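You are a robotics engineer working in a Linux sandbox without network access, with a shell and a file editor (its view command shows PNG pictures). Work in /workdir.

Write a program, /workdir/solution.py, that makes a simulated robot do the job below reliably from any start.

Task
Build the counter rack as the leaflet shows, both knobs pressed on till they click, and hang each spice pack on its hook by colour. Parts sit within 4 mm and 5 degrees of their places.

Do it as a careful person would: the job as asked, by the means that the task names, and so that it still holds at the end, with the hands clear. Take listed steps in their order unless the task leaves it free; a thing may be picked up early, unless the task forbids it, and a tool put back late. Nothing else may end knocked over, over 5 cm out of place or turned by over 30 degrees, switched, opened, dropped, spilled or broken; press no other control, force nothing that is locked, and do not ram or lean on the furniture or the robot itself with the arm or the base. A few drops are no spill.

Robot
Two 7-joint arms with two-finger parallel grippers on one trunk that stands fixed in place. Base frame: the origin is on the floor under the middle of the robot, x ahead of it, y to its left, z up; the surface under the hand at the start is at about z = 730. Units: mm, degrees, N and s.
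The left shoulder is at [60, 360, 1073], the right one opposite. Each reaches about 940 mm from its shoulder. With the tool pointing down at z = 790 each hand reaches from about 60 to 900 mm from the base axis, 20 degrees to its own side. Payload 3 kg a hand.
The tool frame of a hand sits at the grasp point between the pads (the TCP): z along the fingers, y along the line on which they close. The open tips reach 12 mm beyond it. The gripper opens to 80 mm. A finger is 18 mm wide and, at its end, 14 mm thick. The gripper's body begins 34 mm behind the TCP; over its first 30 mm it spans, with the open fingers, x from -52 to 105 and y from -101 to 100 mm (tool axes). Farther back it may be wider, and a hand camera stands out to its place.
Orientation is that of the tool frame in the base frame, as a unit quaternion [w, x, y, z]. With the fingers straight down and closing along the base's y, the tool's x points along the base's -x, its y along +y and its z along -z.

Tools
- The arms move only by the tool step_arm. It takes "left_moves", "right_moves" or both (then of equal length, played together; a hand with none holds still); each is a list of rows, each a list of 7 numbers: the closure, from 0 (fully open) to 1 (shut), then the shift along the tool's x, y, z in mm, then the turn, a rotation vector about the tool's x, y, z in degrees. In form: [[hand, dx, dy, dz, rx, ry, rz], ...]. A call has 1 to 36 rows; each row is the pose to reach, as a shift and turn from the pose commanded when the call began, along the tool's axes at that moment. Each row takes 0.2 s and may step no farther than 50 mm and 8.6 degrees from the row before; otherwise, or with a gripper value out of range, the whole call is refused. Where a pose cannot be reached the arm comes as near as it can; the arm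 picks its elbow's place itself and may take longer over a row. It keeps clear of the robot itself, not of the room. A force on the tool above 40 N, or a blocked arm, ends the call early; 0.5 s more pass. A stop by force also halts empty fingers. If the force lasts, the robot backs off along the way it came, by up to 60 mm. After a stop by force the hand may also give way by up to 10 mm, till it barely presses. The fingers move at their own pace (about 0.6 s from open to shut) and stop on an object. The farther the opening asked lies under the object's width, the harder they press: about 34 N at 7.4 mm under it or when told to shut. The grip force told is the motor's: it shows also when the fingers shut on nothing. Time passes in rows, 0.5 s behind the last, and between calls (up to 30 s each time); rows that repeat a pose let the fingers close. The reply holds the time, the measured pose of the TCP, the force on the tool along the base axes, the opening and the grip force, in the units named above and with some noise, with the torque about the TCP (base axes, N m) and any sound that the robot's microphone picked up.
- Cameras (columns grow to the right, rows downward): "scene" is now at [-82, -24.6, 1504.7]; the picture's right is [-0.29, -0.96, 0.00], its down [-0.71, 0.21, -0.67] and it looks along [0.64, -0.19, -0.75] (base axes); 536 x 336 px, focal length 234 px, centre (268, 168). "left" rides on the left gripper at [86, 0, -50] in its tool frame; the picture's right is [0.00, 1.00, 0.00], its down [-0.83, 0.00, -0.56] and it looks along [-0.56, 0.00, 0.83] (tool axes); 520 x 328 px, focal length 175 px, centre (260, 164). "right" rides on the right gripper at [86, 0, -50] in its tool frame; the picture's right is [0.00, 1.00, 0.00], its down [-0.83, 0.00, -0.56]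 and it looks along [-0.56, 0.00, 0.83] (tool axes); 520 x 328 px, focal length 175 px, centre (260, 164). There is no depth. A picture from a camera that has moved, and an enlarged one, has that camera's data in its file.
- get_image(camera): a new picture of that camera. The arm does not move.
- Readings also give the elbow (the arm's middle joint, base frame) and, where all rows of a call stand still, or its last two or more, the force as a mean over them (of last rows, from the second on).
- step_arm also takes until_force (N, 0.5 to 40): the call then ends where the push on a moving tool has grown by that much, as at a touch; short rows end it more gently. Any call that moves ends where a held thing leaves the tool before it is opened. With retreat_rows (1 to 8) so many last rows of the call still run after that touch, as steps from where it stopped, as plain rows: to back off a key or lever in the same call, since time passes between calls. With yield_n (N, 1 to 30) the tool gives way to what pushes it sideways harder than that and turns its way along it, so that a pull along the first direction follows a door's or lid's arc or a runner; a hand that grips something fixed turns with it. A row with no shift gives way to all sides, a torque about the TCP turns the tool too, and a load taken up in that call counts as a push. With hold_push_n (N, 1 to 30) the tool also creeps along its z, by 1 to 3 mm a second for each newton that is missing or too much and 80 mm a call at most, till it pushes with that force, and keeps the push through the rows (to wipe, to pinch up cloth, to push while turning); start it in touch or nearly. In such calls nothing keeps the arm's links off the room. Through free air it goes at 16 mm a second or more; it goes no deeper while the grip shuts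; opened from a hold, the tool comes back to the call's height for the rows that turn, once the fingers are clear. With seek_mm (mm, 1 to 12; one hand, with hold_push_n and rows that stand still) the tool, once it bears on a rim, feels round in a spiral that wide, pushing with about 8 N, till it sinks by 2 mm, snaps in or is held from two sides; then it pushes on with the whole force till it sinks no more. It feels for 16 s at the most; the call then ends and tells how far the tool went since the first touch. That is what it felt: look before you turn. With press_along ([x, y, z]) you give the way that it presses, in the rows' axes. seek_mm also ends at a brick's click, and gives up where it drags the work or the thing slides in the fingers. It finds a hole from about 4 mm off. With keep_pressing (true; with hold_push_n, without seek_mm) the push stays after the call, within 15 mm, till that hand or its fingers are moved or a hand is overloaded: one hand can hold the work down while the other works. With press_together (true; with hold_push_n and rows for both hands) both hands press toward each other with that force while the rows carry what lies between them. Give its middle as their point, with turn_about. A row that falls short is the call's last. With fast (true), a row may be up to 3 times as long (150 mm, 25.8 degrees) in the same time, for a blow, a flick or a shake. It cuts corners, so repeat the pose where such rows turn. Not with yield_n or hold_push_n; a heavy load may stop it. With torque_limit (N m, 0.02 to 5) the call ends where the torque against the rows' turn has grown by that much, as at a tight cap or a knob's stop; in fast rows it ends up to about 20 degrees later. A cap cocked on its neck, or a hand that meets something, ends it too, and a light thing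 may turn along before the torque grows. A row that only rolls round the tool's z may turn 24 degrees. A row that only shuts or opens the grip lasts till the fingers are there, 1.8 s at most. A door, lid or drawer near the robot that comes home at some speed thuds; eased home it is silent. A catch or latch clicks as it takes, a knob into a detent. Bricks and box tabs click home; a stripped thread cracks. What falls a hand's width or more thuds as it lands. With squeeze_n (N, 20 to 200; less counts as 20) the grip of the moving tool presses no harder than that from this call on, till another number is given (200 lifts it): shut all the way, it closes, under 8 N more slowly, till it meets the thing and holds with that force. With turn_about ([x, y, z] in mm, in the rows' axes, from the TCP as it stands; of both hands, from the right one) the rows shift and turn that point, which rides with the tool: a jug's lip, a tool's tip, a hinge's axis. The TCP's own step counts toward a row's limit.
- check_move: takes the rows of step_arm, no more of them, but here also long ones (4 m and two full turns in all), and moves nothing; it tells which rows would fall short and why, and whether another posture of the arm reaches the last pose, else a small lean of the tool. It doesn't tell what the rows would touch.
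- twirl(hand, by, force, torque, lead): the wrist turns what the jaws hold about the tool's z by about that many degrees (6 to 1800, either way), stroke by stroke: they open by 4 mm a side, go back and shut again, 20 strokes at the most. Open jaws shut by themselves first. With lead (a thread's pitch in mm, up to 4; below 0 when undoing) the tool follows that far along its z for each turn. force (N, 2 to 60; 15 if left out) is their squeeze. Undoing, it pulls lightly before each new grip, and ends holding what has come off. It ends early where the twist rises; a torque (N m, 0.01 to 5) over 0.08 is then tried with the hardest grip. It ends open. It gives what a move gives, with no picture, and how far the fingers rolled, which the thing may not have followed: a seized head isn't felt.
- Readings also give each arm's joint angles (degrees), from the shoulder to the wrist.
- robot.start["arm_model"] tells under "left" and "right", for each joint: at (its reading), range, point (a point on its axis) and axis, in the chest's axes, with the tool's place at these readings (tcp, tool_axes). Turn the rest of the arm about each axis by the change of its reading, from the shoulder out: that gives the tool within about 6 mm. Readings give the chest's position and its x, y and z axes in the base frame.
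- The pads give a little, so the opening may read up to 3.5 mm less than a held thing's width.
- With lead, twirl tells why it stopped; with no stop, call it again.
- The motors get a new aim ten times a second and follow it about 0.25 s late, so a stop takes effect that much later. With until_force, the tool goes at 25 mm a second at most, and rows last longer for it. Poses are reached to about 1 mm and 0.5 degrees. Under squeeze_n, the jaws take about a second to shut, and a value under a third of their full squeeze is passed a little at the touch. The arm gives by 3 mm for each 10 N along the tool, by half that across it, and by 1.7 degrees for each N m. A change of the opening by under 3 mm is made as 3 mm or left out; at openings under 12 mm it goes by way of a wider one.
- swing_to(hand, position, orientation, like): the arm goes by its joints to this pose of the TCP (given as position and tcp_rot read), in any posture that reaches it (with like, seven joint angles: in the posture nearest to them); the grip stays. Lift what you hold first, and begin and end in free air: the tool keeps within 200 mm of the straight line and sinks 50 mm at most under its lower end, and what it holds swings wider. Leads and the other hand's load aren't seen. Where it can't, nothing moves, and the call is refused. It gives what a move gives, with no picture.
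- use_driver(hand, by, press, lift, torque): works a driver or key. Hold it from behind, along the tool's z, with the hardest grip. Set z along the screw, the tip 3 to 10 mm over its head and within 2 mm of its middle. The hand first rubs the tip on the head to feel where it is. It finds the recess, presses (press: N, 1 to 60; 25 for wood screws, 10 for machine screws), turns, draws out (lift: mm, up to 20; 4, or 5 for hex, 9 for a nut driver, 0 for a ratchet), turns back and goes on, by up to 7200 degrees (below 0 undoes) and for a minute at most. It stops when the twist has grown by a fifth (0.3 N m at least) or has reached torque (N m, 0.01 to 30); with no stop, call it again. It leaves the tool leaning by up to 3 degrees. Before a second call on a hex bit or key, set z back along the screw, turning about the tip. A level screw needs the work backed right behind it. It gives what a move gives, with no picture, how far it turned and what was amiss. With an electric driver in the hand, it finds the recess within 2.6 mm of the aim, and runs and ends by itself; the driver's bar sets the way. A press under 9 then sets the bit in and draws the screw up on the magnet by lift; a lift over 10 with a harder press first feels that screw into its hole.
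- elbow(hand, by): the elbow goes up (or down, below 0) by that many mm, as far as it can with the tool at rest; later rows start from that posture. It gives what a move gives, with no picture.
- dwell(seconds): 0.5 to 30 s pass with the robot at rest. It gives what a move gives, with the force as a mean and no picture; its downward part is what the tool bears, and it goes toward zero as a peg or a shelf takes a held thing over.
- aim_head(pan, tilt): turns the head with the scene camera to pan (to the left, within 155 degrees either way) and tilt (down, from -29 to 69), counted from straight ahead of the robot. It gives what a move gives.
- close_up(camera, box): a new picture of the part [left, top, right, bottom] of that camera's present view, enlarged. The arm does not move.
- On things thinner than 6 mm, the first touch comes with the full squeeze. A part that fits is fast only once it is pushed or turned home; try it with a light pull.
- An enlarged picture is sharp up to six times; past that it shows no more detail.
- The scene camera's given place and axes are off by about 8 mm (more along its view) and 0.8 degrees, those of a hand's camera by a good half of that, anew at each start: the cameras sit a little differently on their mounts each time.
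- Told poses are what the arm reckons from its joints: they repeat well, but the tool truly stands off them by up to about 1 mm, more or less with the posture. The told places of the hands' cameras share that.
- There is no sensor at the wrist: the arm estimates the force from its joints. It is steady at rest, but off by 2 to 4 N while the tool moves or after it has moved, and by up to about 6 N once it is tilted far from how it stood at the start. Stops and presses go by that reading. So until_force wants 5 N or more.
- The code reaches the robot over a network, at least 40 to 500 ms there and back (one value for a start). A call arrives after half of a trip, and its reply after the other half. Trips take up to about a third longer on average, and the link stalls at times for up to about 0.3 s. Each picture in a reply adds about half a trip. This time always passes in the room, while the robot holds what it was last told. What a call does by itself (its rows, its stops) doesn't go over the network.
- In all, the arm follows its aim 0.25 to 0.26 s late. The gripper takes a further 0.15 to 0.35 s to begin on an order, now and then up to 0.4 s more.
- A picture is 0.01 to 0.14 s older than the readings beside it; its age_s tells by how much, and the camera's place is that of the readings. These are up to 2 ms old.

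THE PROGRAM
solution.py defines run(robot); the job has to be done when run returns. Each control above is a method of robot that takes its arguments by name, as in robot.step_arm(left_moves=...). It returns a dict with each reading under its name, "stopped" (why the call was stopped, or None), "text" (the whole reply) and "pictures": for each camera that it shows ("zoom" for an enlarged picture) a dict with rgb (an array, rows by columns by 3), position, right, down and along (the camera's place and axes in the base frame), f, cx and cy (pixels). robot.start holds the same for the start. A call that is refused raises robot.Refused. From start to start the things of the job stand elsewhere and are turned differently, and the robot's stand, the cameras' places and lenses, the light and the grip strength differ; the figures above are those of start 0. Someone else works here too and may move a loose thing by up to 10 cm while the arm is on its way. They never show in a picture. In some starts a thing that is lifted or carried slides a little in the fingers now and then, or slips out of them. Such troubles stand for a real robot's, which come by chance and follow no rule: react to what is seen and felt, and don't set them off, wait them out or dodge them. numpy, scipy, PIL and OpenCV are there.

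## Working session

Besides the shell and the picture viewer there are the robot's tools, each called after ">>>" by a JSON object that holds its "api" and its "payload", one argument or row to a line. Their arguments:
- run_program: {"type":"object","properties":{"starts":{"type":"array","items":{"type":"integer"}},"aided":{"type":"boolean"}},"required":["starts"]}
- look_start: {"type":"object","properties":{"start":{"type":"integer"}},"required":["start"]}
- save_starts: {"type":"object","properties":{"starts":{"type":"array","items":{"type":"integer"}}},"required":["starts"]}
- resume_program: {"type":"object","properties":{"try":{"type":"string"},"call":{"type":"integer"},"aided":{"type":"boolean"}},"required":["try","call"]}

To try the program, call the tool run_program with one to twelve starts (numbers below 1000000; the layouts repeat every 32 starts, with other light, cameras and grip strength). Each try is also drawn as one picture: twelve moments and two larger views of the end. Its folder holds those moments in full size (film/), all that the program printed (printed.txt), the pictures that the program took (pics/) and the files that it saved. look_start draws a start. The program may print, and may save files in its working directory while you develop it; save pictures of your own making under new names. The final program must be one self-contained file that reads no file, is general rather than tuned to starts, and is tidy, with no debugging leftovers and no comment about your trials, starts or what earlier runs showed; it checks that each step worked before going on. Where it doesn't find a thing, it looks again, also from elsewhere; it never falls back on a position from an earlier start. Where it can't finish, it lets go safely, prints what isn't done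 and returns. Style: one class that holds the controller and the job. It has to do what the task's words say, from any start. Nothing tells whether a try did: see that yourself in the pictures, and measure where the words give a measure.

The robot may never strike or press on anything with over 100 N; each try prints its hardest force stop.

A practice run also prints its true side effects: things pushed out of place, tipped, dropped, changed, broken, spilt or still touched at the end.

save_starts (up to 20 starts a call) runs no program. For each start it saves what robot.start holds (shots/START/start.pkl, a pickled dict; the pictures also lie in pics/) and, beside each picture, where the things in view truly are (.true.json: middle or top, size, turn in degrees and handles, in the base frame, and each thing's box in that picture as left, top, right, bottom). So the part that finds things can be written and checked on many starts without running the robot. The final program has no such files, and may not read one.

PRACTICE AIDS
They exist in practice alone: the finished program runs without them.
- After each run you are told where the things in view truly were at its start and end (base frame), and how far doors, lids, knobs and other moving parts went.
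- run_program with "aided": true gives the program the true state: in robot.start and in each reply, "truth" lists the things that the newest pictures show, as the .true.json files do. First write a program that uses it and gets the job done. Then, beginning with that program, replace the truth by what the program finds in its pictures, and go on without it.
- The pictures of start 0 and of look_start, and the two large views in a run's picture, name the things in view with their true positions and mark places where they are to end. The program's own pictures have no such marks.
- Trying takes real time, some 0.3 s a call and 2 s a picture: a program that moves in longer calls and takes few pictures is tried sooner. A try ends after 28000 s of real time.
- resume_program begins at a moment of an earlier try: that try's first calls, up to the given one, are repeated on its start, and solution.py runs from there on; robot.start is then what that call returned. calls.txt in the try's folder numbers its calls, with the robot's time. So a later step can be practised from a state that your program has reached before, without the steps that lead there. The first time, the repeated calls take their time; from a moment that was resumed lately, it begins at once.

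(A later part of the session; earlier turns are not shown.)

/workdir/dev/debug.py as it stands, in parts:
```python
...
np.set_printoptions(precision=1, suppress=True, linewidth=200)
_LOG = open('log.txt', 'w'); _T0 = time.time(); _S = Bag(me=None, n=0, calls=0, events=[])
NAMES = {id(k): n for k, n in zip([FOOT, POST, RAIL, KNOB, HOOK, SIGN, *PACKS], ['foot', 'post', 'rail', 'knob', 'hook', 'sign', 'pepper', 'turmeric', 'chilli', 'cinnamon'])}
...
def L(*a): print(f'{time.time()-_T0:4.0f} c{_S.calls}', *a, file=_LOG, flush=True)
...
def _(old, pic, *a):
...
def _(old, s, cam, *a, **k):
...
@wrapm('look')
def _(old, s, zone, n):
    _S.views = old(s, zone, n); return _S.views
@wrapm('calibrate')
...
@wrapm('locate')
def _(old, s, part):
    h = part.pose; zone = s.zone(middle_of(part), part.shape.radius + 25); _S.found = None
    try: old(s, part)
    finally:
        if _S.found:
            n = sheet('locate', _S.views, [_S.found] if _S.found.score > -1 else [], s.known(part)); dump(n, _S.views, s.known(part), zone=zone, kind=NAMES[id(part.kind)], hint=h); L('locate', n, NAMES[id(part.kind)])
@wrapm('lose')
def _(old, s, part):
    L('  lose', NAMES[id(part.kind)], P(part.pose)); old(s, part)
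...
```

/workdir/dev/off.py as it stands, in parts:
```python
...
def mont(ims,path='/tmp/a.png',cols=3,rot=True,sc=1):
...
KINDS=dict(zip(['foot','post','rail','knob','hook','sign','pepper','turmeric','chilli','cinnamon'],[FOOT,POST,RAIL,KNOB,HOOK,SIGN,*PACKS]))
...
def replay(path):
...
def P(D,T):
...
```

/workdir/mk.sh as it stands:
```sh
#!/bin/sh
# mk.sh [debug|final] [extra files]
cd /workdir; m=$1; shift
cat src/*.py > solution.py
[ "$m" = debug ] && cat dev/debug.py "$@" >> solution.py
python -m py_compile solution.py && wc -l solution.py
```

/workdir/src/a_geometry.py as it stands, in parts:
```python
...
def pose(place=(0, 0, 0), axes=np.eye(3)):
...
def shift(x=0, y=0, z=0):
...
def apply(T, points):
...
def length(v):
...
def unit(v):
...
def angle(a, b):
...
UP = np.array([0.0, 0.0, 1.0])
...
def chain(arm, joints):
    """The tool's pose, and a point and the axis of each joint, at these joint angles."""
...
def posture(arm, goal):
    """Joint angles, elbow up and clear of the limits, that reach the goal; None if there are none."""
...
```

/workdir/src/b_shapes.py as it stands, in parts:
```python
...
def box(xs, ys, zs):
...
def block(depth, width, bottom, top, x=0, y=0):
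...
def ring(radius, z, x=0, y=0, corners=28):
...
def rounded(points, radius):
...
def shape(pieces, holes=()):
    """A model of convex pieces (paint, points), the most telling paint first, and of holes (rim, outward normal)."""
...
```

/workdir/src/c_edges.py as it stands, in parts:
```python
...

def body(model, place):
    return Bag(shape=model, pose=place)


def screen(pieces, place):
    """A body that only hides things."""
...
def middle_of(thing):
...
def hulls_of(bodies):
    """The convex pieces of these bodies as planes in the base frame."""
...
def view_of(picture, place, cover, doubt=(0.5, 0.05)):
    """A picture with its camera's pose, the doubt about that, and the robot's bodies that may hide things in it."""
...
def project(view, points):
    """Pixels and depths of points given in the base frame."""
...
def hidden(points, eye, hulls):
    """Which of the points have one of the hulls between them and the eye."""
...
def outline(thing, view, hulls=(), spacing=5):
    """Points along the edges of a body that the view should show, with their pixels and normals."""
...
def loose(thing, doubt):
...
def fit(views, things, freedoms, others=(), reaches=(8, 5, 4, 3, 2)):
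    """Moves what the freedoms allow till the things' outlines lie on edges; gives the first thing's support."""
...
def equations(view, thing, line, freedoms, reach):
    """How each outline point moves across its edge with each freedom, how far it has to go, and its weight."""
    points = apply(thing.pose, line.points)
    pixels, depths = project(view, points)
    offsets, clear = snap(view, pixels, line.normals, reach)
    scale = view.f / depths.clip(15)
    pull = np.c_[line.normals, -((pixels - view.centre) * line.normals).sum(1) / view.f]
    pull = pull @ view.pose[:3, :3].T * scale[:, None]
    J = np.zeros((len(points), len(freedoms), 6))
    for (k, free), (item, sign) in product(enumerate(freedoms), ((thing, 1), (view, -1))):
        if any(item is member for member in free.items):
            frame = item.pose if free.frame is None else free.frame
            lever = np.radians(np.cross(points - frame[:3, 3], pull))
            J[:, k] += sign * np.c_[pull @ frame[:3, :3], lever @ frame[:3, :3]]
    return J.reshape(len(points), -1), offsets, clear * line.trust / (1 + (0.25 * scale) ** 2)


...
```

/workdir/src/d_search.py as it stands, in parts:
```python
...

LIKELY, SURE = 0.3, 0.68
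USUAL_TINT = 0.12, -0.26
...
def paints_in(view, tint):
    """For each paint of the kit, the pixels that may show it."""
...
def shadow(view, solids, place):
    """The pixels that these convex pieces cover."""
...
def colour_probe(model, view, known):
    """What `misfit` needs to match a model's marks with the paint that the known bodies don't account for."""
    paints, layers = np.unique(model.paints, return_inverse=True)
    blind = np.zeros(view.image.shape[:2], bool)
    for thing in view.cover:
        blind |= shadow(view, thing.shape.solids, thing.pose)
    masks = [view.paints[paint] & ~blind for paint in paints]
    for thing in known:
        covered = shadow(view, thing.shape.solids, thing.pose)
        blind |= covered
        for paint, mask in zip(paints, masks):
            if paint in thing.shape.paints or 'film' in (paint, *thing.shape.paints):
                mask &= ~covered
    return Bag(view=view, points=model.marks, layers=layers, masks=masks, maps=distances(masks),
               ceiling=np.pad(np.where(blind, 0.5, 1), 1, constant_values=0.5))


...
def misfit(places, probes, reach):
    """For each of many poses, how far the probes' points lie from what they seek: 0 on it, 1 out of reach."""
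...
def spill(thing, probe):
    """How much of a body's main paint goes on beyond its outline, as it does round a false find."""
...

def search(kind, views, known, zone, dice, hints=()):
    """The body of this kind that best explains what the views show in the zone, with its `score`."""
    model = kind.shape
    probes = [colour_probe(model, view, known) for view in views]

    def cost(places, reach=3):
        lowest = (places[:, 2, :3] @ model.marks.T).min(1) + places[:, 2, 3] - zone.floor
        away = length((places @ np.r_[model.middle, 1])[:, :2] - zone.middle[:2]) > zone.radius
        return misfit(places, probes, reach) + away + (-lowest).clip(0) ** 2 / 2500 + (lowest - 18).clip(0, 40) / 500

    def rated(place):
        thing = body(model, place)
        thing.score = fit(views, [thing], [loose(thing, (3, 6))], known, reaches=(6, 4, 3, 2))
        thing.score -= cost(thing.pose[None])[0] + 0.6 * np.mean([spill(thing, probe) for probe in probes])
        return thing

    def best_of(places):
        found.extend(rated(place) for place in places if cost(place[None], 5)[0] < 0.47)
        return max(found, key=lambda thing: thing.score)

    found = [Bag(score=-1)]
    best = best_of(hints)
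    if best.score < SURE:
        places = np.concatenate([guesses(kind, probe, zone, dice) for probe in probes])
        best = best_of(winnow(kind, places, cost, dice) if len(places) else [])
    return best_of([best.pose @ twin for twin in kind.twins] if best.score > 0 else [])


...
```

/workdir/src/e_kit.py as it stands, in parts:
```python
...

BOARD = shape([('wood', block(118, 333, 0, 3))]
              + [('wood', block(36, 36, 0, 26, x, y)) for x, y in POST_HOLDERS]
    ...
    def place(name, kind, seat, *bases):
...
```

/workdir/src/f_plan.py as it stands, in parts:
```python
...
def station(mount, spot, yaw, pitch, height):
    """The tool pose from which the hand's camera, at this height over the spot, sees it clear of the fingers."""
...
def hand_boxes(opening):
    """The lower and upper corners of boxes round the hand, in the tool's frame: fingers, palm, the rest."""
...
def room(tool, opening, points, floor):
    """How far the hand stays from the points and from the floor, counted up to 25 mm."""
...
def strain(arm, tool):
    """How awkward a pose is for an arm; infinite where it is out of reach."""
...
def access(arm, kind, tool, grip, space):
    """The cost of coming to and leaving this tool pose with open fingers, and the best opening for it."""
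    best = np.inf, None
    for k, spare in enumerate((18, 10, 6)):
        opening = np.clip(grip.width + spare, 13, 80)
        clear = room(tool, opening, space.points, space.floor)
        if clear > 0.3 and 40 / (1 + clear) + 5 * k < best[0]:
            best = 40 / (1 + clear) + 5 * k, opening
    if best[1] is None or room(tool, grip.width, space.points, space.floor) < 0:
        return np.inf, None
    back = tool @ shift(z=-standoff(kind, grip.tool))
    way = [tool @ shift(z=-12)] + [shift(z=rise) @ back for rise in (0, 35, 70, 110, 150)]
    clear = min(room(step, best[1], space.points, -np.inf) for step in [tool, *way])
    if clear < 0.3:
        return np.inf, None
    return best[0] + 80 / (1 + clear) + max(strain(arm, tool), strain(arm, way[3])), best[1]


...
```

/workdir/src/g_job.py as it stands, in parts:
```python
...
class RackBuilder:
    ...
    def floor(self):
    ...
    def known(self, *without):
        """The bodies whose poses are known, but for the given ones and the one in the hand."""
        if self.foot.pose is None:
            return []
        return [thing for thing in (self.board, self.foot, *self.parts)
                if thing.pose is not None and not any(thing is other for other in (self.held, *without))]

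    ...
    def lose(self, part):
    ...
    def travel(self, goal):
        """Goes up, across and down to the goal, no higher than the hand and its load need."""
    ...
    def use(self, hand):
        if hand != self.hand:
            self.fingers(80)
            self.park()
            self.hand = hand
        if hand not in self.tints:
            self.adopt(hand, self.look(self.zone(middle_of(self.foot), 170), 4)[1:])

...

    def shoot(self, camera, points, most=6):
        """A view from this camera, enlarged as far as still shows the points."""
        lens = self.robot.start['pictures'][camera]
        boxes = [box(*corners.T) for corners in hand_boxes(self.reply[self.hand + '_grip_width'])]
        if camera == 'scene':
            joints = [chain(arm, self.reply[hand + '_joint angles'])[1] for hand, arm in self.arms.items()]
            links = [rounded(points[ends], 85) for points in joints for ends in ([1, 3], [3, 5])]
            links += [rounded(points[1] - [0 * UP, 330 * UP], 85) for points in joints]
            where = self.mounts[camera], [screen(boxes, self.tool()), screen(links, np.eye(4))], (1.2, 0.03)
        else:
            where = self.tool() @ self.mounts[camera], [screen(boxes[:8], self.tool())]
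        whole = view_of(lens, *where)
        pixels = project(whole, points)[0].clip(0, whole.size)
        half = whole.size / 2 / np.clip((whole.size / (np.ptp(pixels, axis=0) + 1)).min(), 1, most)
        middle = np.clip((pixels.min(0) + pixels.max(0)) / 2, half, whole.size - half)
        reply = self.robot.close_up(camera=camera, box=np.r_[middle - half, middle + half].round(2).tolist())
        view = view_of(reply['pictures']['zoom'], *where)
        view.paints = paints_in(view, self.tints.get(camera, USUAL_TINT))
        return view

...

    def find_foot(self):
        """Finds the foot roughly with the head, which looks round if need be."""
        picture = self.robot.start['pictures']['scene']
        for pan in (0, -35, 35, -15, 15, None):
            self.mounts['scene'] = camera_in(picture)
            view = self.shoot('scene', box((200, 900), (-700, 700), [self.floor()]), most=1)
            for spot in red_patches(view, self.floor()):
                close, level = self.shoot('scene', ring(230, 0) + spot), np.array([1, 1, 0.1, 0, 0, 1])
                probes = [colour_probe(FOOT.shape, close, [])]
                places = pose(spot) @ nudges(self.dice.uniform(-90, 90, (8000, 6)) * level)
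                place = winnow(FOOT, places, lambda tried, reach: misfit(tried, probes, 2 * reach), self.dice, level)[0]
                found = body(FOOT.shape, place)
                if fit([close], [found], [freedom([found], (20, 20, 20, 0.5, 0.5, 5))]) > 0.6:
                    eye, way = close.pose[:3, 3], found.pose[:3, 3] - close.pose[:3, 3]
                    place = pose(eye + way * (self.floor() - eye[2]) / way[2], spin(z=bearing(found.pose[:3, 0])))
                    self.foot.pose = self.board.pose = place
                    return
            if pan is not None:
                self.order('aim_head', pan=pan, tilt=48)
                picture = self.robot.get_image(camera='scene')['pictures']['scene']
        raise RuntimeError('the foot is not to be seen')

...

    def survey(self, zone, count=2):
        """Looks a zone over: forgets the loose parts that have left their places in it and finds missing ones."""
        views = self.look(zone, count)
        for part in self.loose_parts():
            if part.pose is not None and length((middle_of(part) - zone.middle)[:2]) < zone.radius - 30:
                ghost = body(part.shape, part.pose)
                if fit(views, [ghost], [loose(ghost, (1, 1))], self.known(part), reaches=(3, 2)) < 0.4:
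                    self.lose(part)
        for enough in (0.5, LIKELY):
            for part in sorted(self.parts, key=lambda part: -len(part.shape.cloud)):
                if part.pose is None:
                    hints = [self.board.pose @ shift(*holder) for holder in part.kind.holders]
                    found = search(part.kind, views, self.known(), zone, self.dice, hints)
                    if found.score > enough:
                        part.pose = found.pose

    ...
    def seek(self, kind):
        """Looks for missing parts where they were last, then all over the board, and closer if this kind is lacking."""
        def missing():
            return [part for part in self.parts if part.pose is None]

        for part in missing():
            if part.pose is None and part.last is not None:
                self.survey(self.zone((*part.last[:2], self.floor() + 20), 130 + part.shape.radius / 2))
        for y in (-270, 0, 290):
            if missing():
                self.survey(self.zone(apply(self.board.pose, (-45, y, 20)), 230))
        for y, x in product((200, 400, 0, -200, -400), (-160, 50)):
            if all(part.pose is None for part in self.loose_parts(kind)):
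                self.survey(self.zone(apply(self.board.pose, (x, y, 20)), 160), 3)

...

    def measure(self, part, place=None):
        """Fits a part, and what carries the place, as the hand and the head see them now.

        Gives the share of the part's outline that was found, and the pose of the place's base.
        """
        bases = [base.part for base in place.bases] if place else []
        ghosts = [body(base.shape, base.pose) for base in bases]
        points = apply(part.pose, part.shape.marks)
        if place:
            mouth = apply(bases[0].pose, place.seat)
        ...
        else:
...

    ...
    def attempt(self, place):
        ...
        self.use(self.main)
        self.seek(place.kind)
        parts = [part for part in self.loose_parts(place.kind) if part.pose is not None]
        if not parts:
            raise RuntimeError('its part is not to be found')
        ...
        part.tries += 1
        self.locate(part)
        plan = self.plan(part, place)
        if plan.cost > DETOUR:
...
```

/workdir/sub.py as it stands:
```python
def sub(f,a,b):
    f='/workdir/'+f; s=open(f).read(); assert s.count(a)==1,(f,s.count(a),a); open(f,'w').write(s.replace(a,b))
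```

```bash
cd /workdir && python - <<'E'
from sub import sub
sub('src/f_plan.py',"""    way = [tool @ shift(z=-12)] + [shift(z=rise) @ back for rise in (0, 35, 70, 110, 150)]
    clear = min(room(step, best[1], space.points, -np.inf) for step in [tool, *way])""","""    way = [shift(z=rise) @ back for rise in np.arange(0, max(40, space.floor + 230 - back[2, 3]), 35)]
    clear = min(room(step, best[1], space.points, -np.inf) for step in [tool, tool @ shift(z=-12), *way])""")
sub('src/f_plan.py',"strain(arm, way[3])","strain(arm, shift(z=50) @ back)")
sub('src/d_search.py',"""def search(kind,""","""def doubts(thing, probes, known):
    \"\"\"What speaks against a find: wrong colours, more of its paint round it, too little seen, a place already taken.\"\"\"
    marks, hulls = apply(thing.pose, thing.shape.marks), hulls_of(known)
    wrong, seen = [np.full(8, 0.5)], 0
    for probe in probes:
        pixels, depths = project(probe.view, marks)
        column, row = (pixels + 1.5).clip(0, probe.view.size + 1).astype(int).T
        off = probe.maps[probe.layers, row, column] * depths / probe.view.f
        wrong.append((off / 3).clip(0, 1)[probe.ceiling[row, column] == 1])
        seen += outline(thing, probe.view, hulls).share
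    taken = np.any([(marks[:30] @ hull.planes[:, :3].T + hull.planes[:, 3]).max(1) < 1.5 for hull in hulls], axis=0)
    return (np.concatenate(wrong).mean() + 0.6 * np.mean([spill(thing, probe) for probe in probes])
            + 0.6 * max(0, 0.9 - seen) + max(0, taken.mean() - 0.3))


def search(kind,""")
sub('src/d_search.py',"thing.score -= cost(thing.pose[None])[0] + 0.6 * np.mean([spill(thing, probe) for probe in probes])","thing.score -= astray(thing.pose[None])[0] + doubts(thing, probes, known)")
sub('src/d_search.py',"""    def cost(places, reach=3):
        lowest""","""    def astray(places):
        lowest""")
sub('src/d_search.py',"""        return misfit(places, probes, reach) + away + (-lowest).clip(0) ** 2 / 2500 + (lowest - 18).clip(0, 40) / 500
""","""        return away + (-lowest).clip(0) ** 2 / 2500 + (lowest - 18).clip(0, 40) / 500

    def cost(places, reach):
        return misfit(places, probes, reach) + astray(places)
""")
sub('src/d_search.py',"LIKELY, SURE = 0.3, 0.68","FAINT, CLEAR, SURE = 0.3, 0.5, 0.72")
s=open('src/g_job.py').read()
a=s.index("    def shoot(self"); b=s.index("    def find_foot")
s=s[:a]+'''    def cover(self, camera):
        """The bodies of the robot that may hide things from this camera."""
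        boxes = [box(*corners.T) for corners in hand_boxes(self.reply[self.hand + '_grip_width'])]
        if camera != 'scene':
            return [screen(boxes[:8], self.tool())]
        joints = [chain(arm, self.reply[hand + '_joint angles'])[1] for hand, arm in self.arms.items()]
        links = [rounded(points[ends], 85) for points in joints for ends in ([1, 3], [3, 5])]
        links += [rounded(points[1] - [0 * UP, 330 * UP], 85) for points in joints]
        return [screen(boxes, self.tool()), screen(links, np.eye(4))]

    def head_sees(self, points):
        return hidden(points, self.mounts['scene'][:3, 3], hulls_of(self.cover('scene'))).mean() < 0.4

    def shoot(self, camera, points, most=6):
        """A view from this camera, enlarged as far as still shows the points."""
        if camera == 'scene':
            where = self.mounts[camera], self.cover(camera), (1.2, 0.03)
        else:
            where = self.tool() @ self.mounts[camera], self.cover(camera), (0.5, 0.05)
        whole = view_of(self.robot.start['pictures'][camera], *where)
        pixels = project(whole, points)[0].clip(0, whole.size)
        half = whole.size / 2 / np.clip((whole.size / (np.ptp(pixels, axis=0) + 1)).min(), 1, most)
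        middle = np.clip((pixels.min(0) + pixels.max(0)) / 2, half, whole.size - half)
        reply = self.robot.close_up(camera=camera, box=np.r_[middle - half, middle + half].round(2).tolist())
        view = view_of(reply['pictures']['zoom'], *where)
        view.camera, view.paints = camera, paints_in(view, self.tints.get(camera, USUAL_TINT))
        return view

    def look(self, zone, count=3, head=True):
        """So many views of a zone, from sides as unlike as may be; one is the head's if the arm lets it see."""
        arm, hulls, space, views = self.arms[self.hand], hulls_of(self.known()), self.space(), []
        rim = np.vstack([ring(zone.radius, 0), ring(zone.radius * 0.7, min(zone.radius, 120))]) + zone.middle
        rim = np.vstack([rim, zone.middle - UP * min(zone.radius, zone.middle[2] - zone.floor)])
        height = max(165, zone.floor + 350 - zone.middle[2])
        stations = [station(self.mounts[self.hand], zone.middle, yaw + self.dice.uniform(0, 30), pitch, height)
                    for yaw, pitch in product(range(0, 360, 30), (8, -6, -20))]
        stations = [Bag(tool=tool, joints=posture(arm, tool), eye=(tool @ self.mounts[self.hand])[:3, 3])
                    for tool in stations if room(tool, 80, space.points, space.floor) > 15]
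        stations = [stand for stand in stations if stand.joints is not None]

        def merit(stand):
            way = unit(stand.eye - zone.middle)
            apart = min([42] + [angle(way, unit(view.pose[:3, 3] - zone.middle)) for view in views])
            blocked = hidden(zone.middle + zone.radius * way + ring(12, 0), stand.eye, hulls).mean()
            journey = np.abs(stand.joints - self.reply[self.hand + '_joint angles']).max()
            return apart - 0.3 * angle(way, UP) - 60 * blocked - 0.05 * journey

        while stations and len(views) < count:
            if head and self.head_sees(zone.middle + (rim - zone.middle) / 2):
                views.append(self.shoot('scene', rim))
                head = False
            else:
                stations.sort(key=merit)
                self.travel(stations.pop().tool)
                views.append(self.shoot(self.hand, rim))
        return views

'''+s[b:]
a=s.index("    def survey(self"); b=s.index("    def measure(self")
s=s[:a]+'''    def survey(self, zone, wanted=None):
        """Looks a zone over: forgets the loose parts that have left their places in it and finds missing ones.

        A faint find of the wanted kind gets a closer look.
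        """
        views = self.look(zone)
        for part in self.loose_parts():
            if part.pose is not None and length((middle_of(part) - zone.middle)[:2]) < zone.radius - 30:
                ghost = body(part.shape, part.pose)
                if fit(views, [ghost], [loose(ghost, (1, 1))], self.known(part), reaches=(3, 2)) < 0.4:
                    self.lose(part)
        absent = [] if views else [part.kind for part in self.parts]
        for part in sorted(self.parts, key=lambda part: -len(part.shape.cloud)):
            if part.pose is None and not among(part.kind, absent):
                hints = [self.board.pose @ shift(*holder) for holder in part.kind.holders]
                found = search(part.kind, views, self.known(), zone, self.dice, hints)
                if found.score > CLEAR:
                    part.pose, part.last = found.pose, None
                elif not (found.score > FAINT and part.kind is wanted and self.locate(part, found.pose)):
                    absent.append(part.kind)

    def survey_board(self, wanted=None):
        for y in (-270, 0, 290):
            if any(part.pose is None for part in self.parts):
                self.survey(self.zone(apply(self.board.pose, (-45, y, 20)), 230), wanted)

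    def loose_parts(self):
        return [part for part in self.parts if not among(part, [place.part for place in self.places])]

    def seek(self, kind):
        """The loose parts of a kind. Lost parts are sought where they were last, then all over the board."""
        def at_hand():
            return [part for part in self.loose_parts() if part.kind is kind and part.pose is not None]

        for part in self.parts:
            if part.pose is None and part.last is not None:
                self.survey(self.zone((*part.last[:2], self.floor() + 20), 130 + part.shape.radius / 2), part.kind)
                part.last = None
        if not at_hand():
            self.survey_board()
        for y, x in product((200, 400, 0, -200, -400), (-160, 50)):
            if not at_hand():
                self.survey(self.zone(apply(self.board.pose, (x, y, 20)), 160), kind)
        return at_hand()

    def locate(self, part, hint):
        """Takes a close look from three sides at where a part should be; True if it is there."""
        zone = self.zone(apply(hint, part.shape.middle), part.shape.radius + 25)
        views = self.look(zone)
        found = views and search(part.kind, views, self.known(part), zone, self.dice, [hint])
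        if found and found.score > 0.45:
            part.pose, part.last = found.pose, None
            return True
        return False

'''+s[b:]
open('src/g_job.py','w').write(s)
sub('src/g_job.py',"def survey_board(self, wanted=None):","def survey_board(self):")
sub('src/g_job.py',"(-45, y, 20)), 230), wanted)","(-45, y, 20)), 230))")
sub('src/g_job.py',"self.look(self.zone(middle_of(self.foot), 170), 4)[1:]","self.look(self.zone(middle_of(self.foot), 170), 4, head=False)")
sub('src/g_job.py',"""        self.seek(place.kind)
        parts = [part for part in self.loose_parts(place.kind) if part.pose is not None]
""","""        parts = self.seek(place.kind)
""")
sub('src/g_job.py',"""        self.locate(part)
        plan =""","""        if not self.locate(part, part.pose):
            self.lose(part)
            raise RuntimeError('its part is not where it was seen')
        plan =""")
sub('src/g_job.py',"""        self.locate(part)
        seat,""","""        if not self.locate(part, part.pose):
            self.lose(part)
            raise RuntimeError('its part is not where it was put')
        seat,""")
sub('src/g_job.py',"not any(thing is other for other in (self.held, *without))]","not among(thing, (self.held, *without))]")
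sub('src/c_edges.py',"if any(item is member for member in free.items):","if among(item, free.items):")
sub('src/c_edges.py',"""def body(model, place):""","""def among(item, items):
    return any(item is other for other in items)


def body(model, place):""")
sub('dev/debug.py',"""def _(old, s, zone, n):
    _S.views = old(s, zone, n);""","""def _(old, s, zone, *a, **k):
    _S.views = old(s, zone, *a, **k);""")
sub('dev/debug.py',"""def _(old, s, part):
    h = part.pose; zone = s.zone(middle_of(part), part.shape.radius + 25); _S.found = None
    try: old(s, part)
""","""def _(old, s, part, h):
    zone = s.zone(apply(h, part.shape.middle), part.shape.radius + 25); _S.found = None; keep = _S.views
    try: return old(s, part, h)
""")
sub('dev/debug.py',"""L('locate', n, NAMES[id(part.kind)])
""","""L('locate', n, NAMES[id(part.kind)])
        _S.views = keep
""")
sub('dev/debug.py',"calls=0, events=[])","calls=0, events=[], views=None)")
E
cat > dev/t6.py <<'E'
from off import *
for f in sorted(glob.glob(sys.argv[1]+'/d*_locate.jpg')):
    D=replay(f.replace('_locate.jpg','.pkl')); k=KINDS[D.kind]
    t=search(k,D.views,D.bodies,D.zone,np.random.default_rng(0),[D.hint])
    print(f[-15:-11],D.kind,round(t.score,2),end='; ')
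E
cat > dev/t7.py <<'E'
from off import *
for f in sys.argv[1:]:
    D=replay(f); K=list(D.bodies); print(f[-8:])
    for n,k in sorted(KINDS.items(),key=lambda x:-len(x[1].shape.cloud))[1:]:
        while True:
            t=search(k,D.views,K,D.zone,np.random.default_rng(0),[D.board.pose@shift(*h) for h in k.holders])
            if t.score>.15: print('  ',n,round(t.score,2),P(D,t.pose))
            if t.score<.5: break
            K.append(t)
E
cd dev && python t6.py ../runs/012_start0; echo; python t7.py ../runs/012_start0/d00[123].pkl ../runs/012_start0/d0{27,42}.pkl
```

```text
d004 post 0.78; d009 post 0.48; d014 rail 0.71; d019 knob 0.73; d024 knob -0.49; d026 knob -0.83; d028 knob -0.45; d030 knob -0.43; d032 knob -0.67; d034 knob -0.98; d036 knob -0.52; d044 knob 0.85; d049 hook 0.62; d051 hook 0.52; d053 hook 0.6; d055 hook 0.46; d057 hook 0.68; d059 hook 0.58; 
d001.pkl
   pepper 0.49 [ -85.7 -243.2   -0.5][ 1.5 -2.  -1.7]
   turmeric 0.51 [   3.2 -239.1    1. ][ 0.9 -1.1  0.4]
   chilli 0.6 [ -86.  -331.1    0.2][ 1.6 -1.6 -1.8]
   chilli 0.18 [-162.6  -17.3   28.9][ 1.1  4.  91.8]
   cinnamon 0.64 [   2.4 -329.     0.7][-178.5    0.5    0.7]
   post 0.7 [  70.9 -214.3    0.2][86.1 -0.  -0. ]
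   hook 0.25 [ 170.  -203.     6.2][-108.8   87.6   -6.5]
d002.pkl
   rail 0.59 [-152.3    0.4   23. ][-0.   0.3  0. ]
   sign 0.43 [107.8  -1.5   0.2][-0.1 -1.  -0.2]
d003.pkl
   post 0.72 [ 74.  215.   -1.3][-0.9  0.   0.3]
   post 0.4 [ 86.4 517.1  11.8][ 91.2  52.  -88.9]
   hook 0.55 [  9.2 225.   15.2][-0.3  0.5  3.7]
   hook 0.44 [-107.1  328.5   13.2][105.4 -23.9   3.5]
d027.pkl
   chilli 0.3 [ 226.6 -183.   121. ][-14.4  19.6 177.1]
   hook 0.21 [ 177.7 -211.1    8. ][-92.2   8.5 174.7]
d042.pkl
```

```bash
cd /workdir/dev && cat > t8.py <<'E'
from off import *
COL=dict(film=(90,60,90),cream=(120,120,100),black=(0,0,0),wood=(255,140,0),white=(255,255,255),red=(255,0,0),green=(0,200,0),yellow=(255,255,0),blue=(0,80,255))
ims=[]
for f in sys.argv[1:]:
    D=replay(f)
    for v in D.views:
        im=np.full(v.image.shape,60,np.uint8)
        for p,c in COL.items(): im[v.paints[p]]=c
        ims.append(im if v.camera=='scene' else im[::-1,::-1])
mont(ims,rot=False)
E
python t8.py ../runs/012_start0/d00[1239].pkl
```

```text
(no output)
```

View /tmp/a.png

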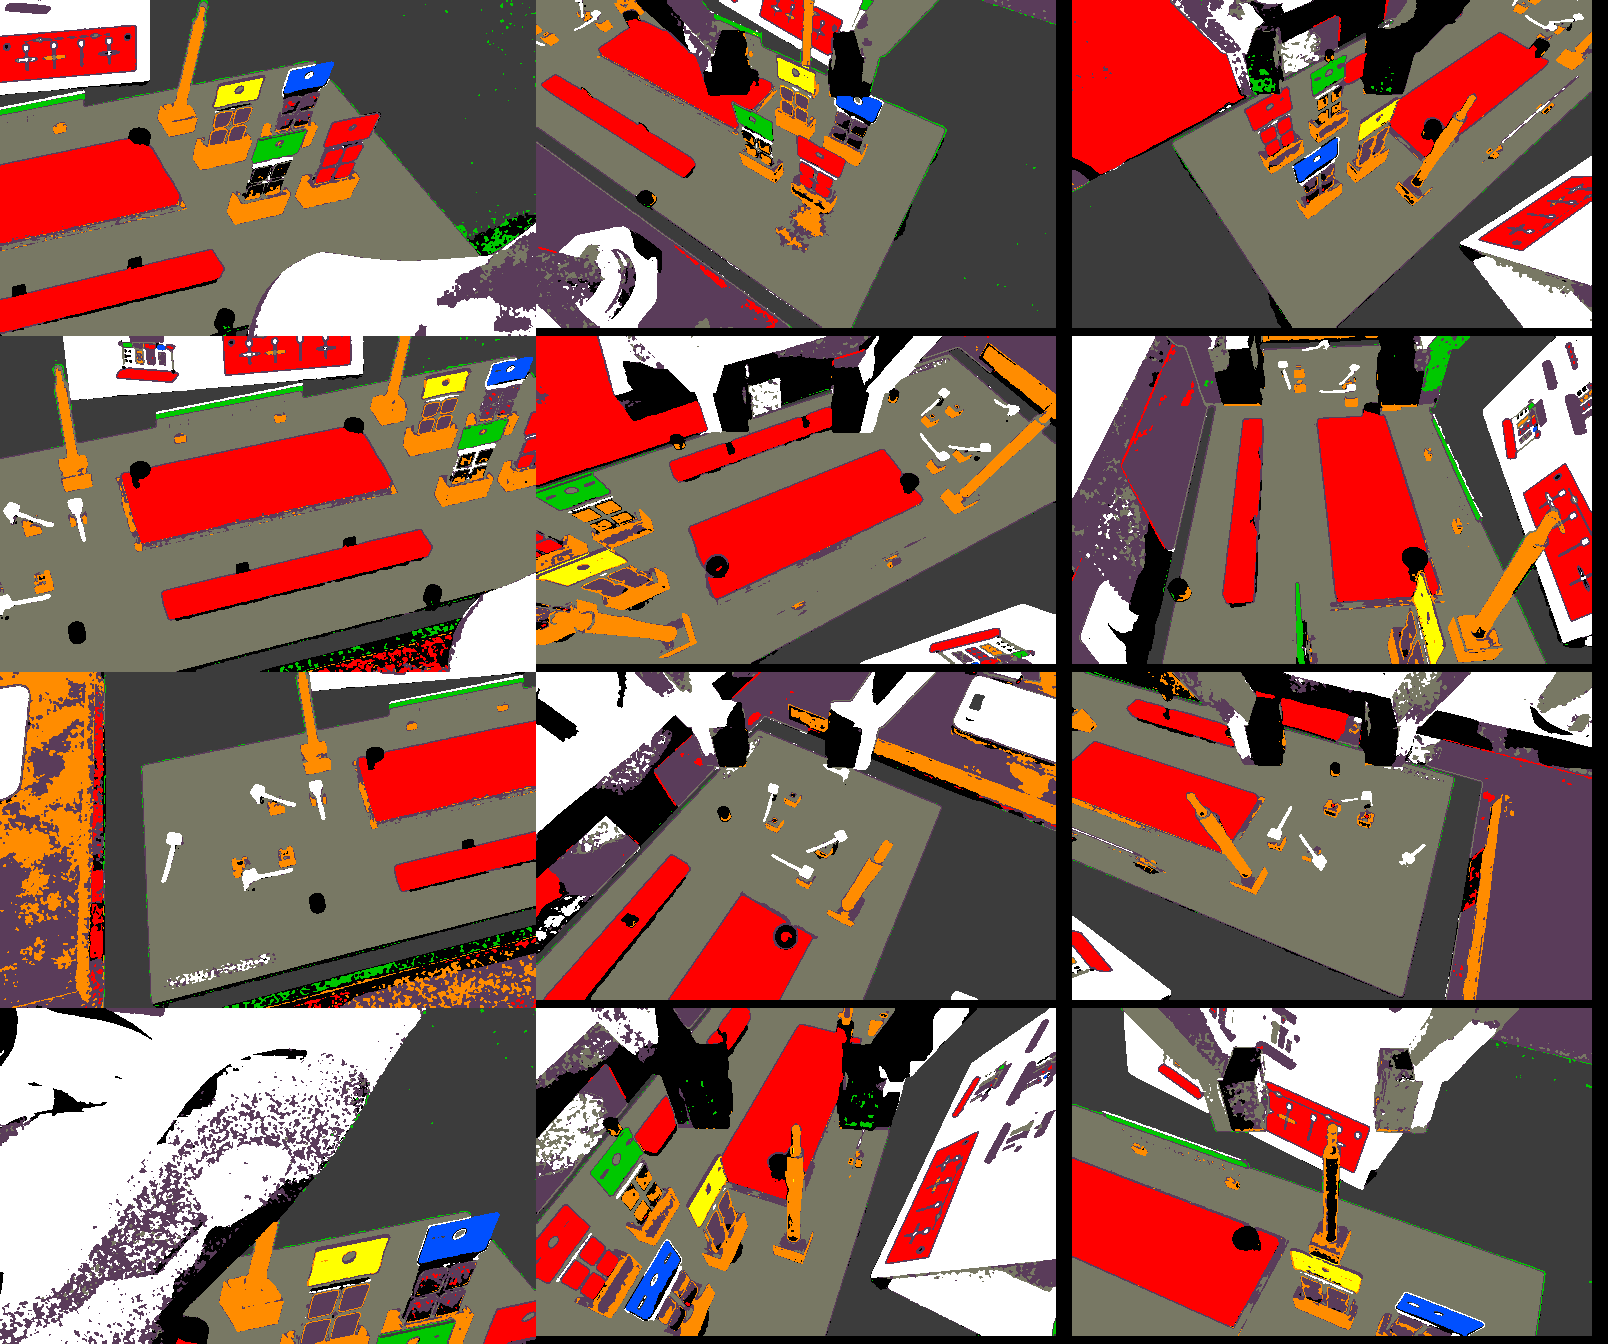

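```bash
cd /workdir/dev && cat > t9.py <<'E'
from off import *
ims=[]
for f in sys.argv[1:]:
    D=replay(f); k=KINDS[D.kind]
    t=search(k,D.views,D.bodies,D.zone,np.random.default_rng(0),[D.hint])
    for v in D.views:
        p=colour_probe(k.shape,v,D.bodies); im=np.uint8(v.image*.5)
        im[p.ceiling[1:-1,1:-1]<1]//=3; im[p.masks[p.layers[0]]]=200
        for x,y in project(v,apply(t.pose,k.shape.marks))[0]: cv2.circle(im,(int(x+.5),int(y+.5)),1,(255,0,0),-1)
        ims.append(im if v.camera=='scene' else im[::-1,::-1])
mont(ims,rot=False)
E
python t9.py ../runs/012_start0/d0{09,55}.pkl
```

```text
(no output)
```

View /tmp/a.png

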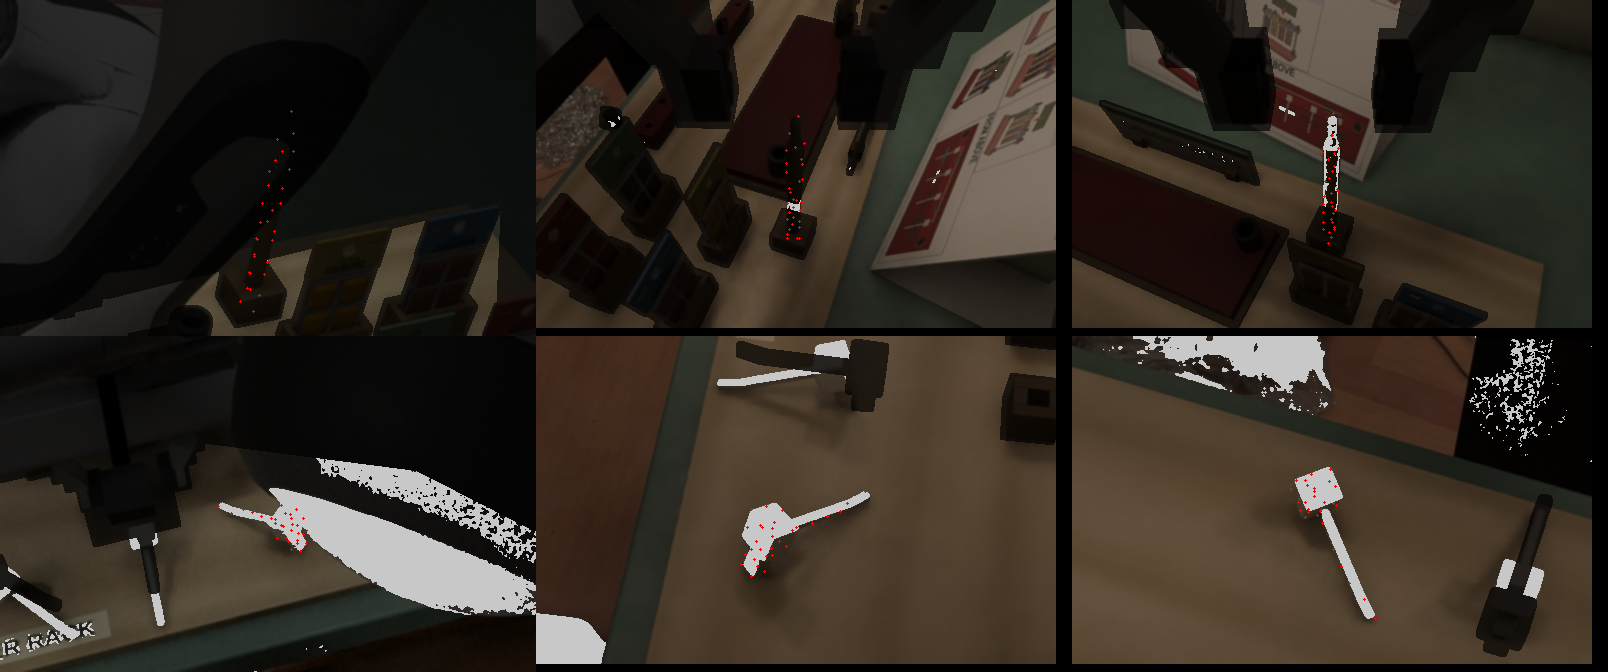

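```bash
cd /workdir && python - <<'E'
from sub import sub
sub('src/d_search.py',"""    for thing in known:
        covered = shadow(view, thing.shape.solids, thing.pose)
        blind |= covered
        for paint, mask in zip(paints, masks):
            if paint in thing.shape.paints or 'film' in (paint, *thing.shape.paints):
                mask &= ~covered
""","""    for thing in known:
        blind |= shadow(view, thing.shape.solids, thing.pose)
        for paint, mask in zip(paints, masks):
            alike = [piece for piece in thing.shape.solids if paint == piece.paint or 'film' in (paint, piece.paint)]
            mask &= ~shadow(view, alike, thing.pose)
""")
sub('src/d_search.py',"""        off = probe.maps[probe.layers, row, column] * depths / probe.view.f
        wrong.append((off / 3).clip(0, 1)""","""        off = (probe.maps[probe.layers, row, column] - 1.0) * depths / probe.view.f - 0.5
        wrong.append((off / 3).clip(0, 1)""")
sub('src/e_kit.py',"[('wood', block(118, 333, 0, 3))]","[('plain', block(118, 333, 0, 3))]")
E
cd dev && python t6.py ../runs/012_start0; echo; python t7.py ../runs/012_start0/d00[123].pkl ../runs/012_start0/d0{27,42,43}.pkl; cd ..; ./mk.sh debug
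```

```text
d004 post 0.85; d009 post 0.63; d014 rail 0.85; d019 knob 0.77; d024 knob -0.49; d026 knob -0.7; d028 knob -0.45; d030 knob -0.4; d032 knob -0.67; d034 knob -0.95; d036 knob -0.79; d044 knob 0.91; d049 hook 0.66; d051 hook 0.58; d053 hook 0.65; d055 hook 0.54; d057 hook 0.73; d059 hook 0.65; 
d001.pkl
   pepper 0.65 [ -85.7 -243.2   -0.5][ 1.5 -2.  -1.7]
   turmeric 0.68 [   6.6 -240.1   -1.2][ 0.8 -2.5 -0.1]
   chilli 0.67 [ -86.  -331.1    0.2][ 1.6 -1.6 -1.8]
   chilli 0.22 [-164.7  -17.3   33.8][ 2.5  3.7 93.8]
   cinnamon 0.73 [   3.  -329.3    0.6][ 1.1 -0.9 -0.7]
   sign 0.31 [ 65.2 -79.6  31.1][179.6  -1.5  -8.1]
   post 0.8 [  70.9 -214.3    0.4][ 0.8 -0.   0. ]
   hook 0.34 [ 173.1 -202.6    0.9][-71.4  79.7  17.1]
   knob 0.74 [-218.3 -133.6   18.6][ 79.4   8.5 174.5]
d002.pkl
   rail 0.69 [-153.1    0.5   22.4][ 0.4  3.3 -0.4]
   pepper 0.26 [137.2  75.3  16.5][-173.5   43.7    4.9]
   sign 0.61 [107.8  -1.5   0.2][-0.1 -1.  -0.2]
d003.pkl
   chilli 0.16 [ 45.6 504.9  17.8][-87.4  24.7  87.8]
   post 0.82 [ 74.  215.   -1.3][-0.9  0.   0.3]
   post 0.45 [-159.   517.3   12.3][-88.3  56.8 -87.2]
   hook 0.64 [  9.2 225.   15.2][-0.3  0.5  3.7]
   hook 0.59 [-107.1  328.5   13.2][105.4 -23.9   3.5]
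   hook 0.56 [ 24.2 302.4  14.8][ 52.1 -13.2  11. ]
   hook 0.49 [-24.3 408.2  23.2][-28.7 -31.4  13.3]
d027.pkl
   chilli 0.29 [ 186.4 -222.4   27.9][ -9.3  16.1 -83.9]
   hook 0.27 [ 178.6 -213.1    7.2][-98.9   4.9 123.5]
d042.pkl
d043.pkl
   sign 0.2 [-189.4  272.1   40.9][ -0.1  37.  179.7]
   hook 0.2 [-202.4  396.2    1.8][163.6  57.9  73.9]
   knob 0.91 [-152.5  254.6   -0.2][-60.1   0.6  -1.1]
1672 solution.py
```

>>> {"api": "run_program", "payload": {
  "starts": [0,3,5]
}}

```text
start 0: the program ran to its end; ended at 609 s after 375 calls; force stops 1, the hardest at 40 N; side effects: none; picture: runs/013_start0/film.png
truly, at the start (base frame, mm): rack post middle [620.0, -65.0, 833.0], turned -90.0 degrees; rack post middle [620.0, -495.0, 833.0], turned -90.0 degrees; hook rail middle [396.0, -280.0, 765.0], turned -90.0 degrees; display hook middle [531.0, -55.0, 756.0], turned -90.0 degrees; pepper pack middle [460.0, -520.0, 802.0], turned -90.0 degrees; display hook middle [445.0, 26.0, 745.0], turned 13.0 degrees; turmeric pack middle [550.0, -520.0, 802.0], turned -90.0 degrees; display hook middle [556.0, 0.0, 753.0], turned -36.0 degrees; chilli pack middle [460.0, -608.0, 802.0], turned -90.0 degrees; display hook middle [506.0, 136.0, 745.0], turned -115.0 degrees; cinnamon pack middle [550.0, -608.0, 802.0], turned -90.0 degrees; card sign middle [655.0, -280.0, 767.0], turned -90.0 degrees; post knob middle [393.0, -25.0, 750.0], turned 77.0 degrees; post knob middle [331.0, -415.0, 750.0], turned -167.0 degrees; kitchen scale tare button middle [664.0, 345.0, 779.0], slid to -0.0 (shut 0.0, open 2.0); rack foot middle [548.0, -280.0, 763.0], turned -90.0 degrees
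truly, at the end (base frame, mm): rack post middle [575.0, -140.0, 837.0], turned 59.0 degrees; rack post middle [575.0, -420.0, 837.0], turned 48.0 degrees; hook rail middle [576.0, -280.0, 921.0], turned -90.0 degrees; display hook middle [363.0, -128.0, 745.0], turned -44.0 degrees; pepper pack middle [460.0, -520.0, 802.0], turned -90.0 degrees; display hook middle [377.0, 87.0, 745.0], turned 135.0 degrees; turmeric pack middle [550.0, -520.0, 802.0], turned -90.0 degrees; display hook middle [362.0, 8.0, 745.0], turned -135.0 degrees; chilli pack middle [460.0, -608.0, 802.0], turned -90.0 degrees; display hook middle [420.0, -55.0, 748.0], turned 38.0 degrees; cinnamon pack middle [550.0, -608.0, 802.0], turned -90.0 degrees; card sign middle [655.0, -280.0, 767.0], turned -90.0 degrees; post knob middle [576.0, -420.0, 930.0], turned 13.0 degrees; post knob middle [575.0, -140.0, 930.0], turned -49.0 degrees
truly, parts that move: kitchen scale tare button slides from 0 (shut) to 2 (open) mm: -0 at the start, -0 to -0 on the way, -0 at the end
Not done (the part slipped out of the fingers): hook 1, hook 2, hook 3, hook 4, green pack, yellow pack, red pack, blue pack, sign
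952s cpu 67 laid hook r; hook 1: its part is not where it was seen; laid hook r; laid hook r; laid hook r; laid hook r; hook 1: part slipped out of fingers; laid hook r; laid hook r; laid hook r; hook 1: part slipped out of fingers; laid hook r

start 3: the program ran to its end; ended at 656 s after 389 calls; force stops 0; side effects: none; picture: runs/013_start3/film.png
truly, at the start (base frame, mm): rack post middle [620.0, -65.0, 833.0], turned -90.0 degrees; rack post middle [620.0, -495.0, 833.0], turned -90.0 degrees; hook rail middle [396.0, -280.0, 765.0], turned -90.0 degrees; display hook middle [522.0, -59.0, 753.0], turned 98.0 degrees; pepper pack middle [460.0, -520.0, 802.0], turned -90.0 degrees; display hook middle [446.0, 0.0, 756.0], turned -90.0 degrees; turmeric pack middle [550.0, -520.0, 802.0], turned -90.0 degrees; display hook middle [555.0, 59.0, 745.0], turned 161.0 degrees; chilli pack middle [460.0, -608.0, 802.0], turned -90.0 degrees; display hook middle [446.0, 55.0, 756.0], turned -90.0 degrees; cinnamon pack middle [550.0, -608.0, 802.0], turned -90.0 degrees; card sign middle [655.0, -280.0, 767.0], turned -90.0 degrees; post knob middle [442.0, -129.0, 750.0], turned 159.0 degrees; post knob middle [423.0, -472.0, 750.0], turned -113.0 degrees; rack foot middle [548.0, -280.0, 763.0], turned -90.0 degrees; counter rack work board middle [505.0, -280.0, 753.0], turned -90.0 degrees
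truly, at the end (base frame, mm): rack post middle [575.0, -140.0, 837.0], turned 160.0 degrees; rack post middle [575.0, -420.0, 837.0], turned -1.0 degrees; hook rail middle [576.0, -279.0, 921.0], turned -90.0 degrees; display hook middle [401.0, -166.0, 745.0], turned 0.0 degrees; pepper pack middle [460.0, -520.0, 802.0], turned -90.0 degrees; display hook middle [431.0, -91.0, 748.0], turned -148.0 degrees; turmeric pack middle [550.0, -520.0, 802.0], turned -90.0 degrees; display hook middle [364.0, 6.0, 745.0], turned -135.0 degrees; chilli pack middle [460.0, -608.0, 802.0], turned -90.0 degrees; display hook middle [410.0, 86.0, 745.0], turned 135.0 degrees; cinnamon pack middle [550.0, -608.0, 802.0], turned -90.0 degrees; card sign middle [655.0, -280.0, 767.0], turned -90.0 degrees; post knob middle [575.0, -420.0, 930.0], turned -161.0 degrees
truly, parts that move: kitchen scale tare button slides from 0 (shut) to 2 (open) mm: -0 at the start, -0 to -0 on the way, -0 at the end
Not done (the fingers did not close on the part as planned): hook 1, hook 2, hook 3, hook 4, green pack, yellow pack, red pack, blue pack, sign
1024s cpu 78 laid hook r; laid hook r; laid hook r; hook 1: fingers did not close on part as planned; laid hook r; laid hook r; laid hook r; laid hook r; laid hook r; laid hook r

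start 5: the program ran to its end; ended at 674 s after 376 calls; force stops 0; side effects: none; picture: runs/013_start5/film.png
truly, at the start (base frame, mm): rack post middle [670.0, -65.0, 833.0], turned -90.0 degrees; rack post middle [670.0, -495.0, 833.0], turned -90.0 degrees; hook rail middle [433.0, -312.0, 764.0], turned 115.0 degrees; display hook middle [623.0, -37.0, 745.0], turned 81.0 degrees; pepper pack middle [510.0, -520.0, 802.0], turned -90.0 degrees; display hook middle [477.0, -15.0, 748.0], turned -68.0 degrees; turmeric pack middle [600.0, -520.0, 802.0], turned -90.0 degrees; display hook middle [607.0, 67.0, 745.0], turned 32.0 degrees; chilli pack middle [510.0, -608.0, 802.0], turned -90.0 degrees; display hook middle [570.0, 143.0, 745.0], turned 80.0 degrees; cinnamon pack middle [600.0, -608.0, 802.0], turned -90.0 degrees; card sign middle [705.0, -280.0, 767.0], turned -90.0 degrees; post knob middle [417.0, -26.0, 750.0], turned 176.0 degrees; post knob middle [435.0, -485.0, 750.0], turned -90.0 degrees; rack foot middle [597.0, -280.0, 763.0], turned -90.0 degrees; counter rack work board middle [555.0, -280.0, 753.0], turned -90.0 degrees
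truly, at the end (base frame, mm): rack post middle [625.0, -141.0, 837.0], turned 124.0 degrees; rack post middle [625.0, -421.0, 837.0], turned 85.0 degrees; hook rail middle [626.0, -280.0, 921.0], turned -90.0 degrees; display hook middle [653.0, -43.0, 748.0], turned 161.0 degrees; pepper pack middle [510.0, -520.0, 802.0], turned -90.0 degrees; display hook middle [428.0, -279.0, 748.0], turned 69.0 degrees; turmeric pack middle [600.0, -520.0, 802.0], turned -90.0 degrees; display hook middle [421.0, -75.0, 745.0], turned -180.0 degrees; chilli pack middle [510.0, -608.0, 802.0], turned -90.0 degrees; display hook middle [429.0, 87.0, 745.0], turned 136.0 degrees; cinnamon pack middle [600.0, -608.0, 802.0], turned -90.0 degrees; card sign middle [705.0, -280.0, 767.0], turned -90.0 degrees; post knob middle [625.0, -421.0, 930.0], turned 139.0 degrees; post knob middle [625.0, -141.0, 930.0], turned -19.0 degrees
truly, parts that move: kitchen scale tare button slides from 0 (shut) to 2 (open) mm: -0 at the start, -0 to -0 on the way, -0 at the end
Not done (its part is not where it was seen): hook 1, hook 2, hook 3, hook 4, green pack, yellow pack, red pack, blue pack, sign
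1060s cpu 86 miss post; hook 1: fingers did not close on part as planned; laid hook r; laid hook r; hook 1: hand cannot get at its part; laid hook r; hook 1: part is no longer where it was seen; laid hook r; laid hook r; laid hook r; hook 1: its part is not where it was seen
```

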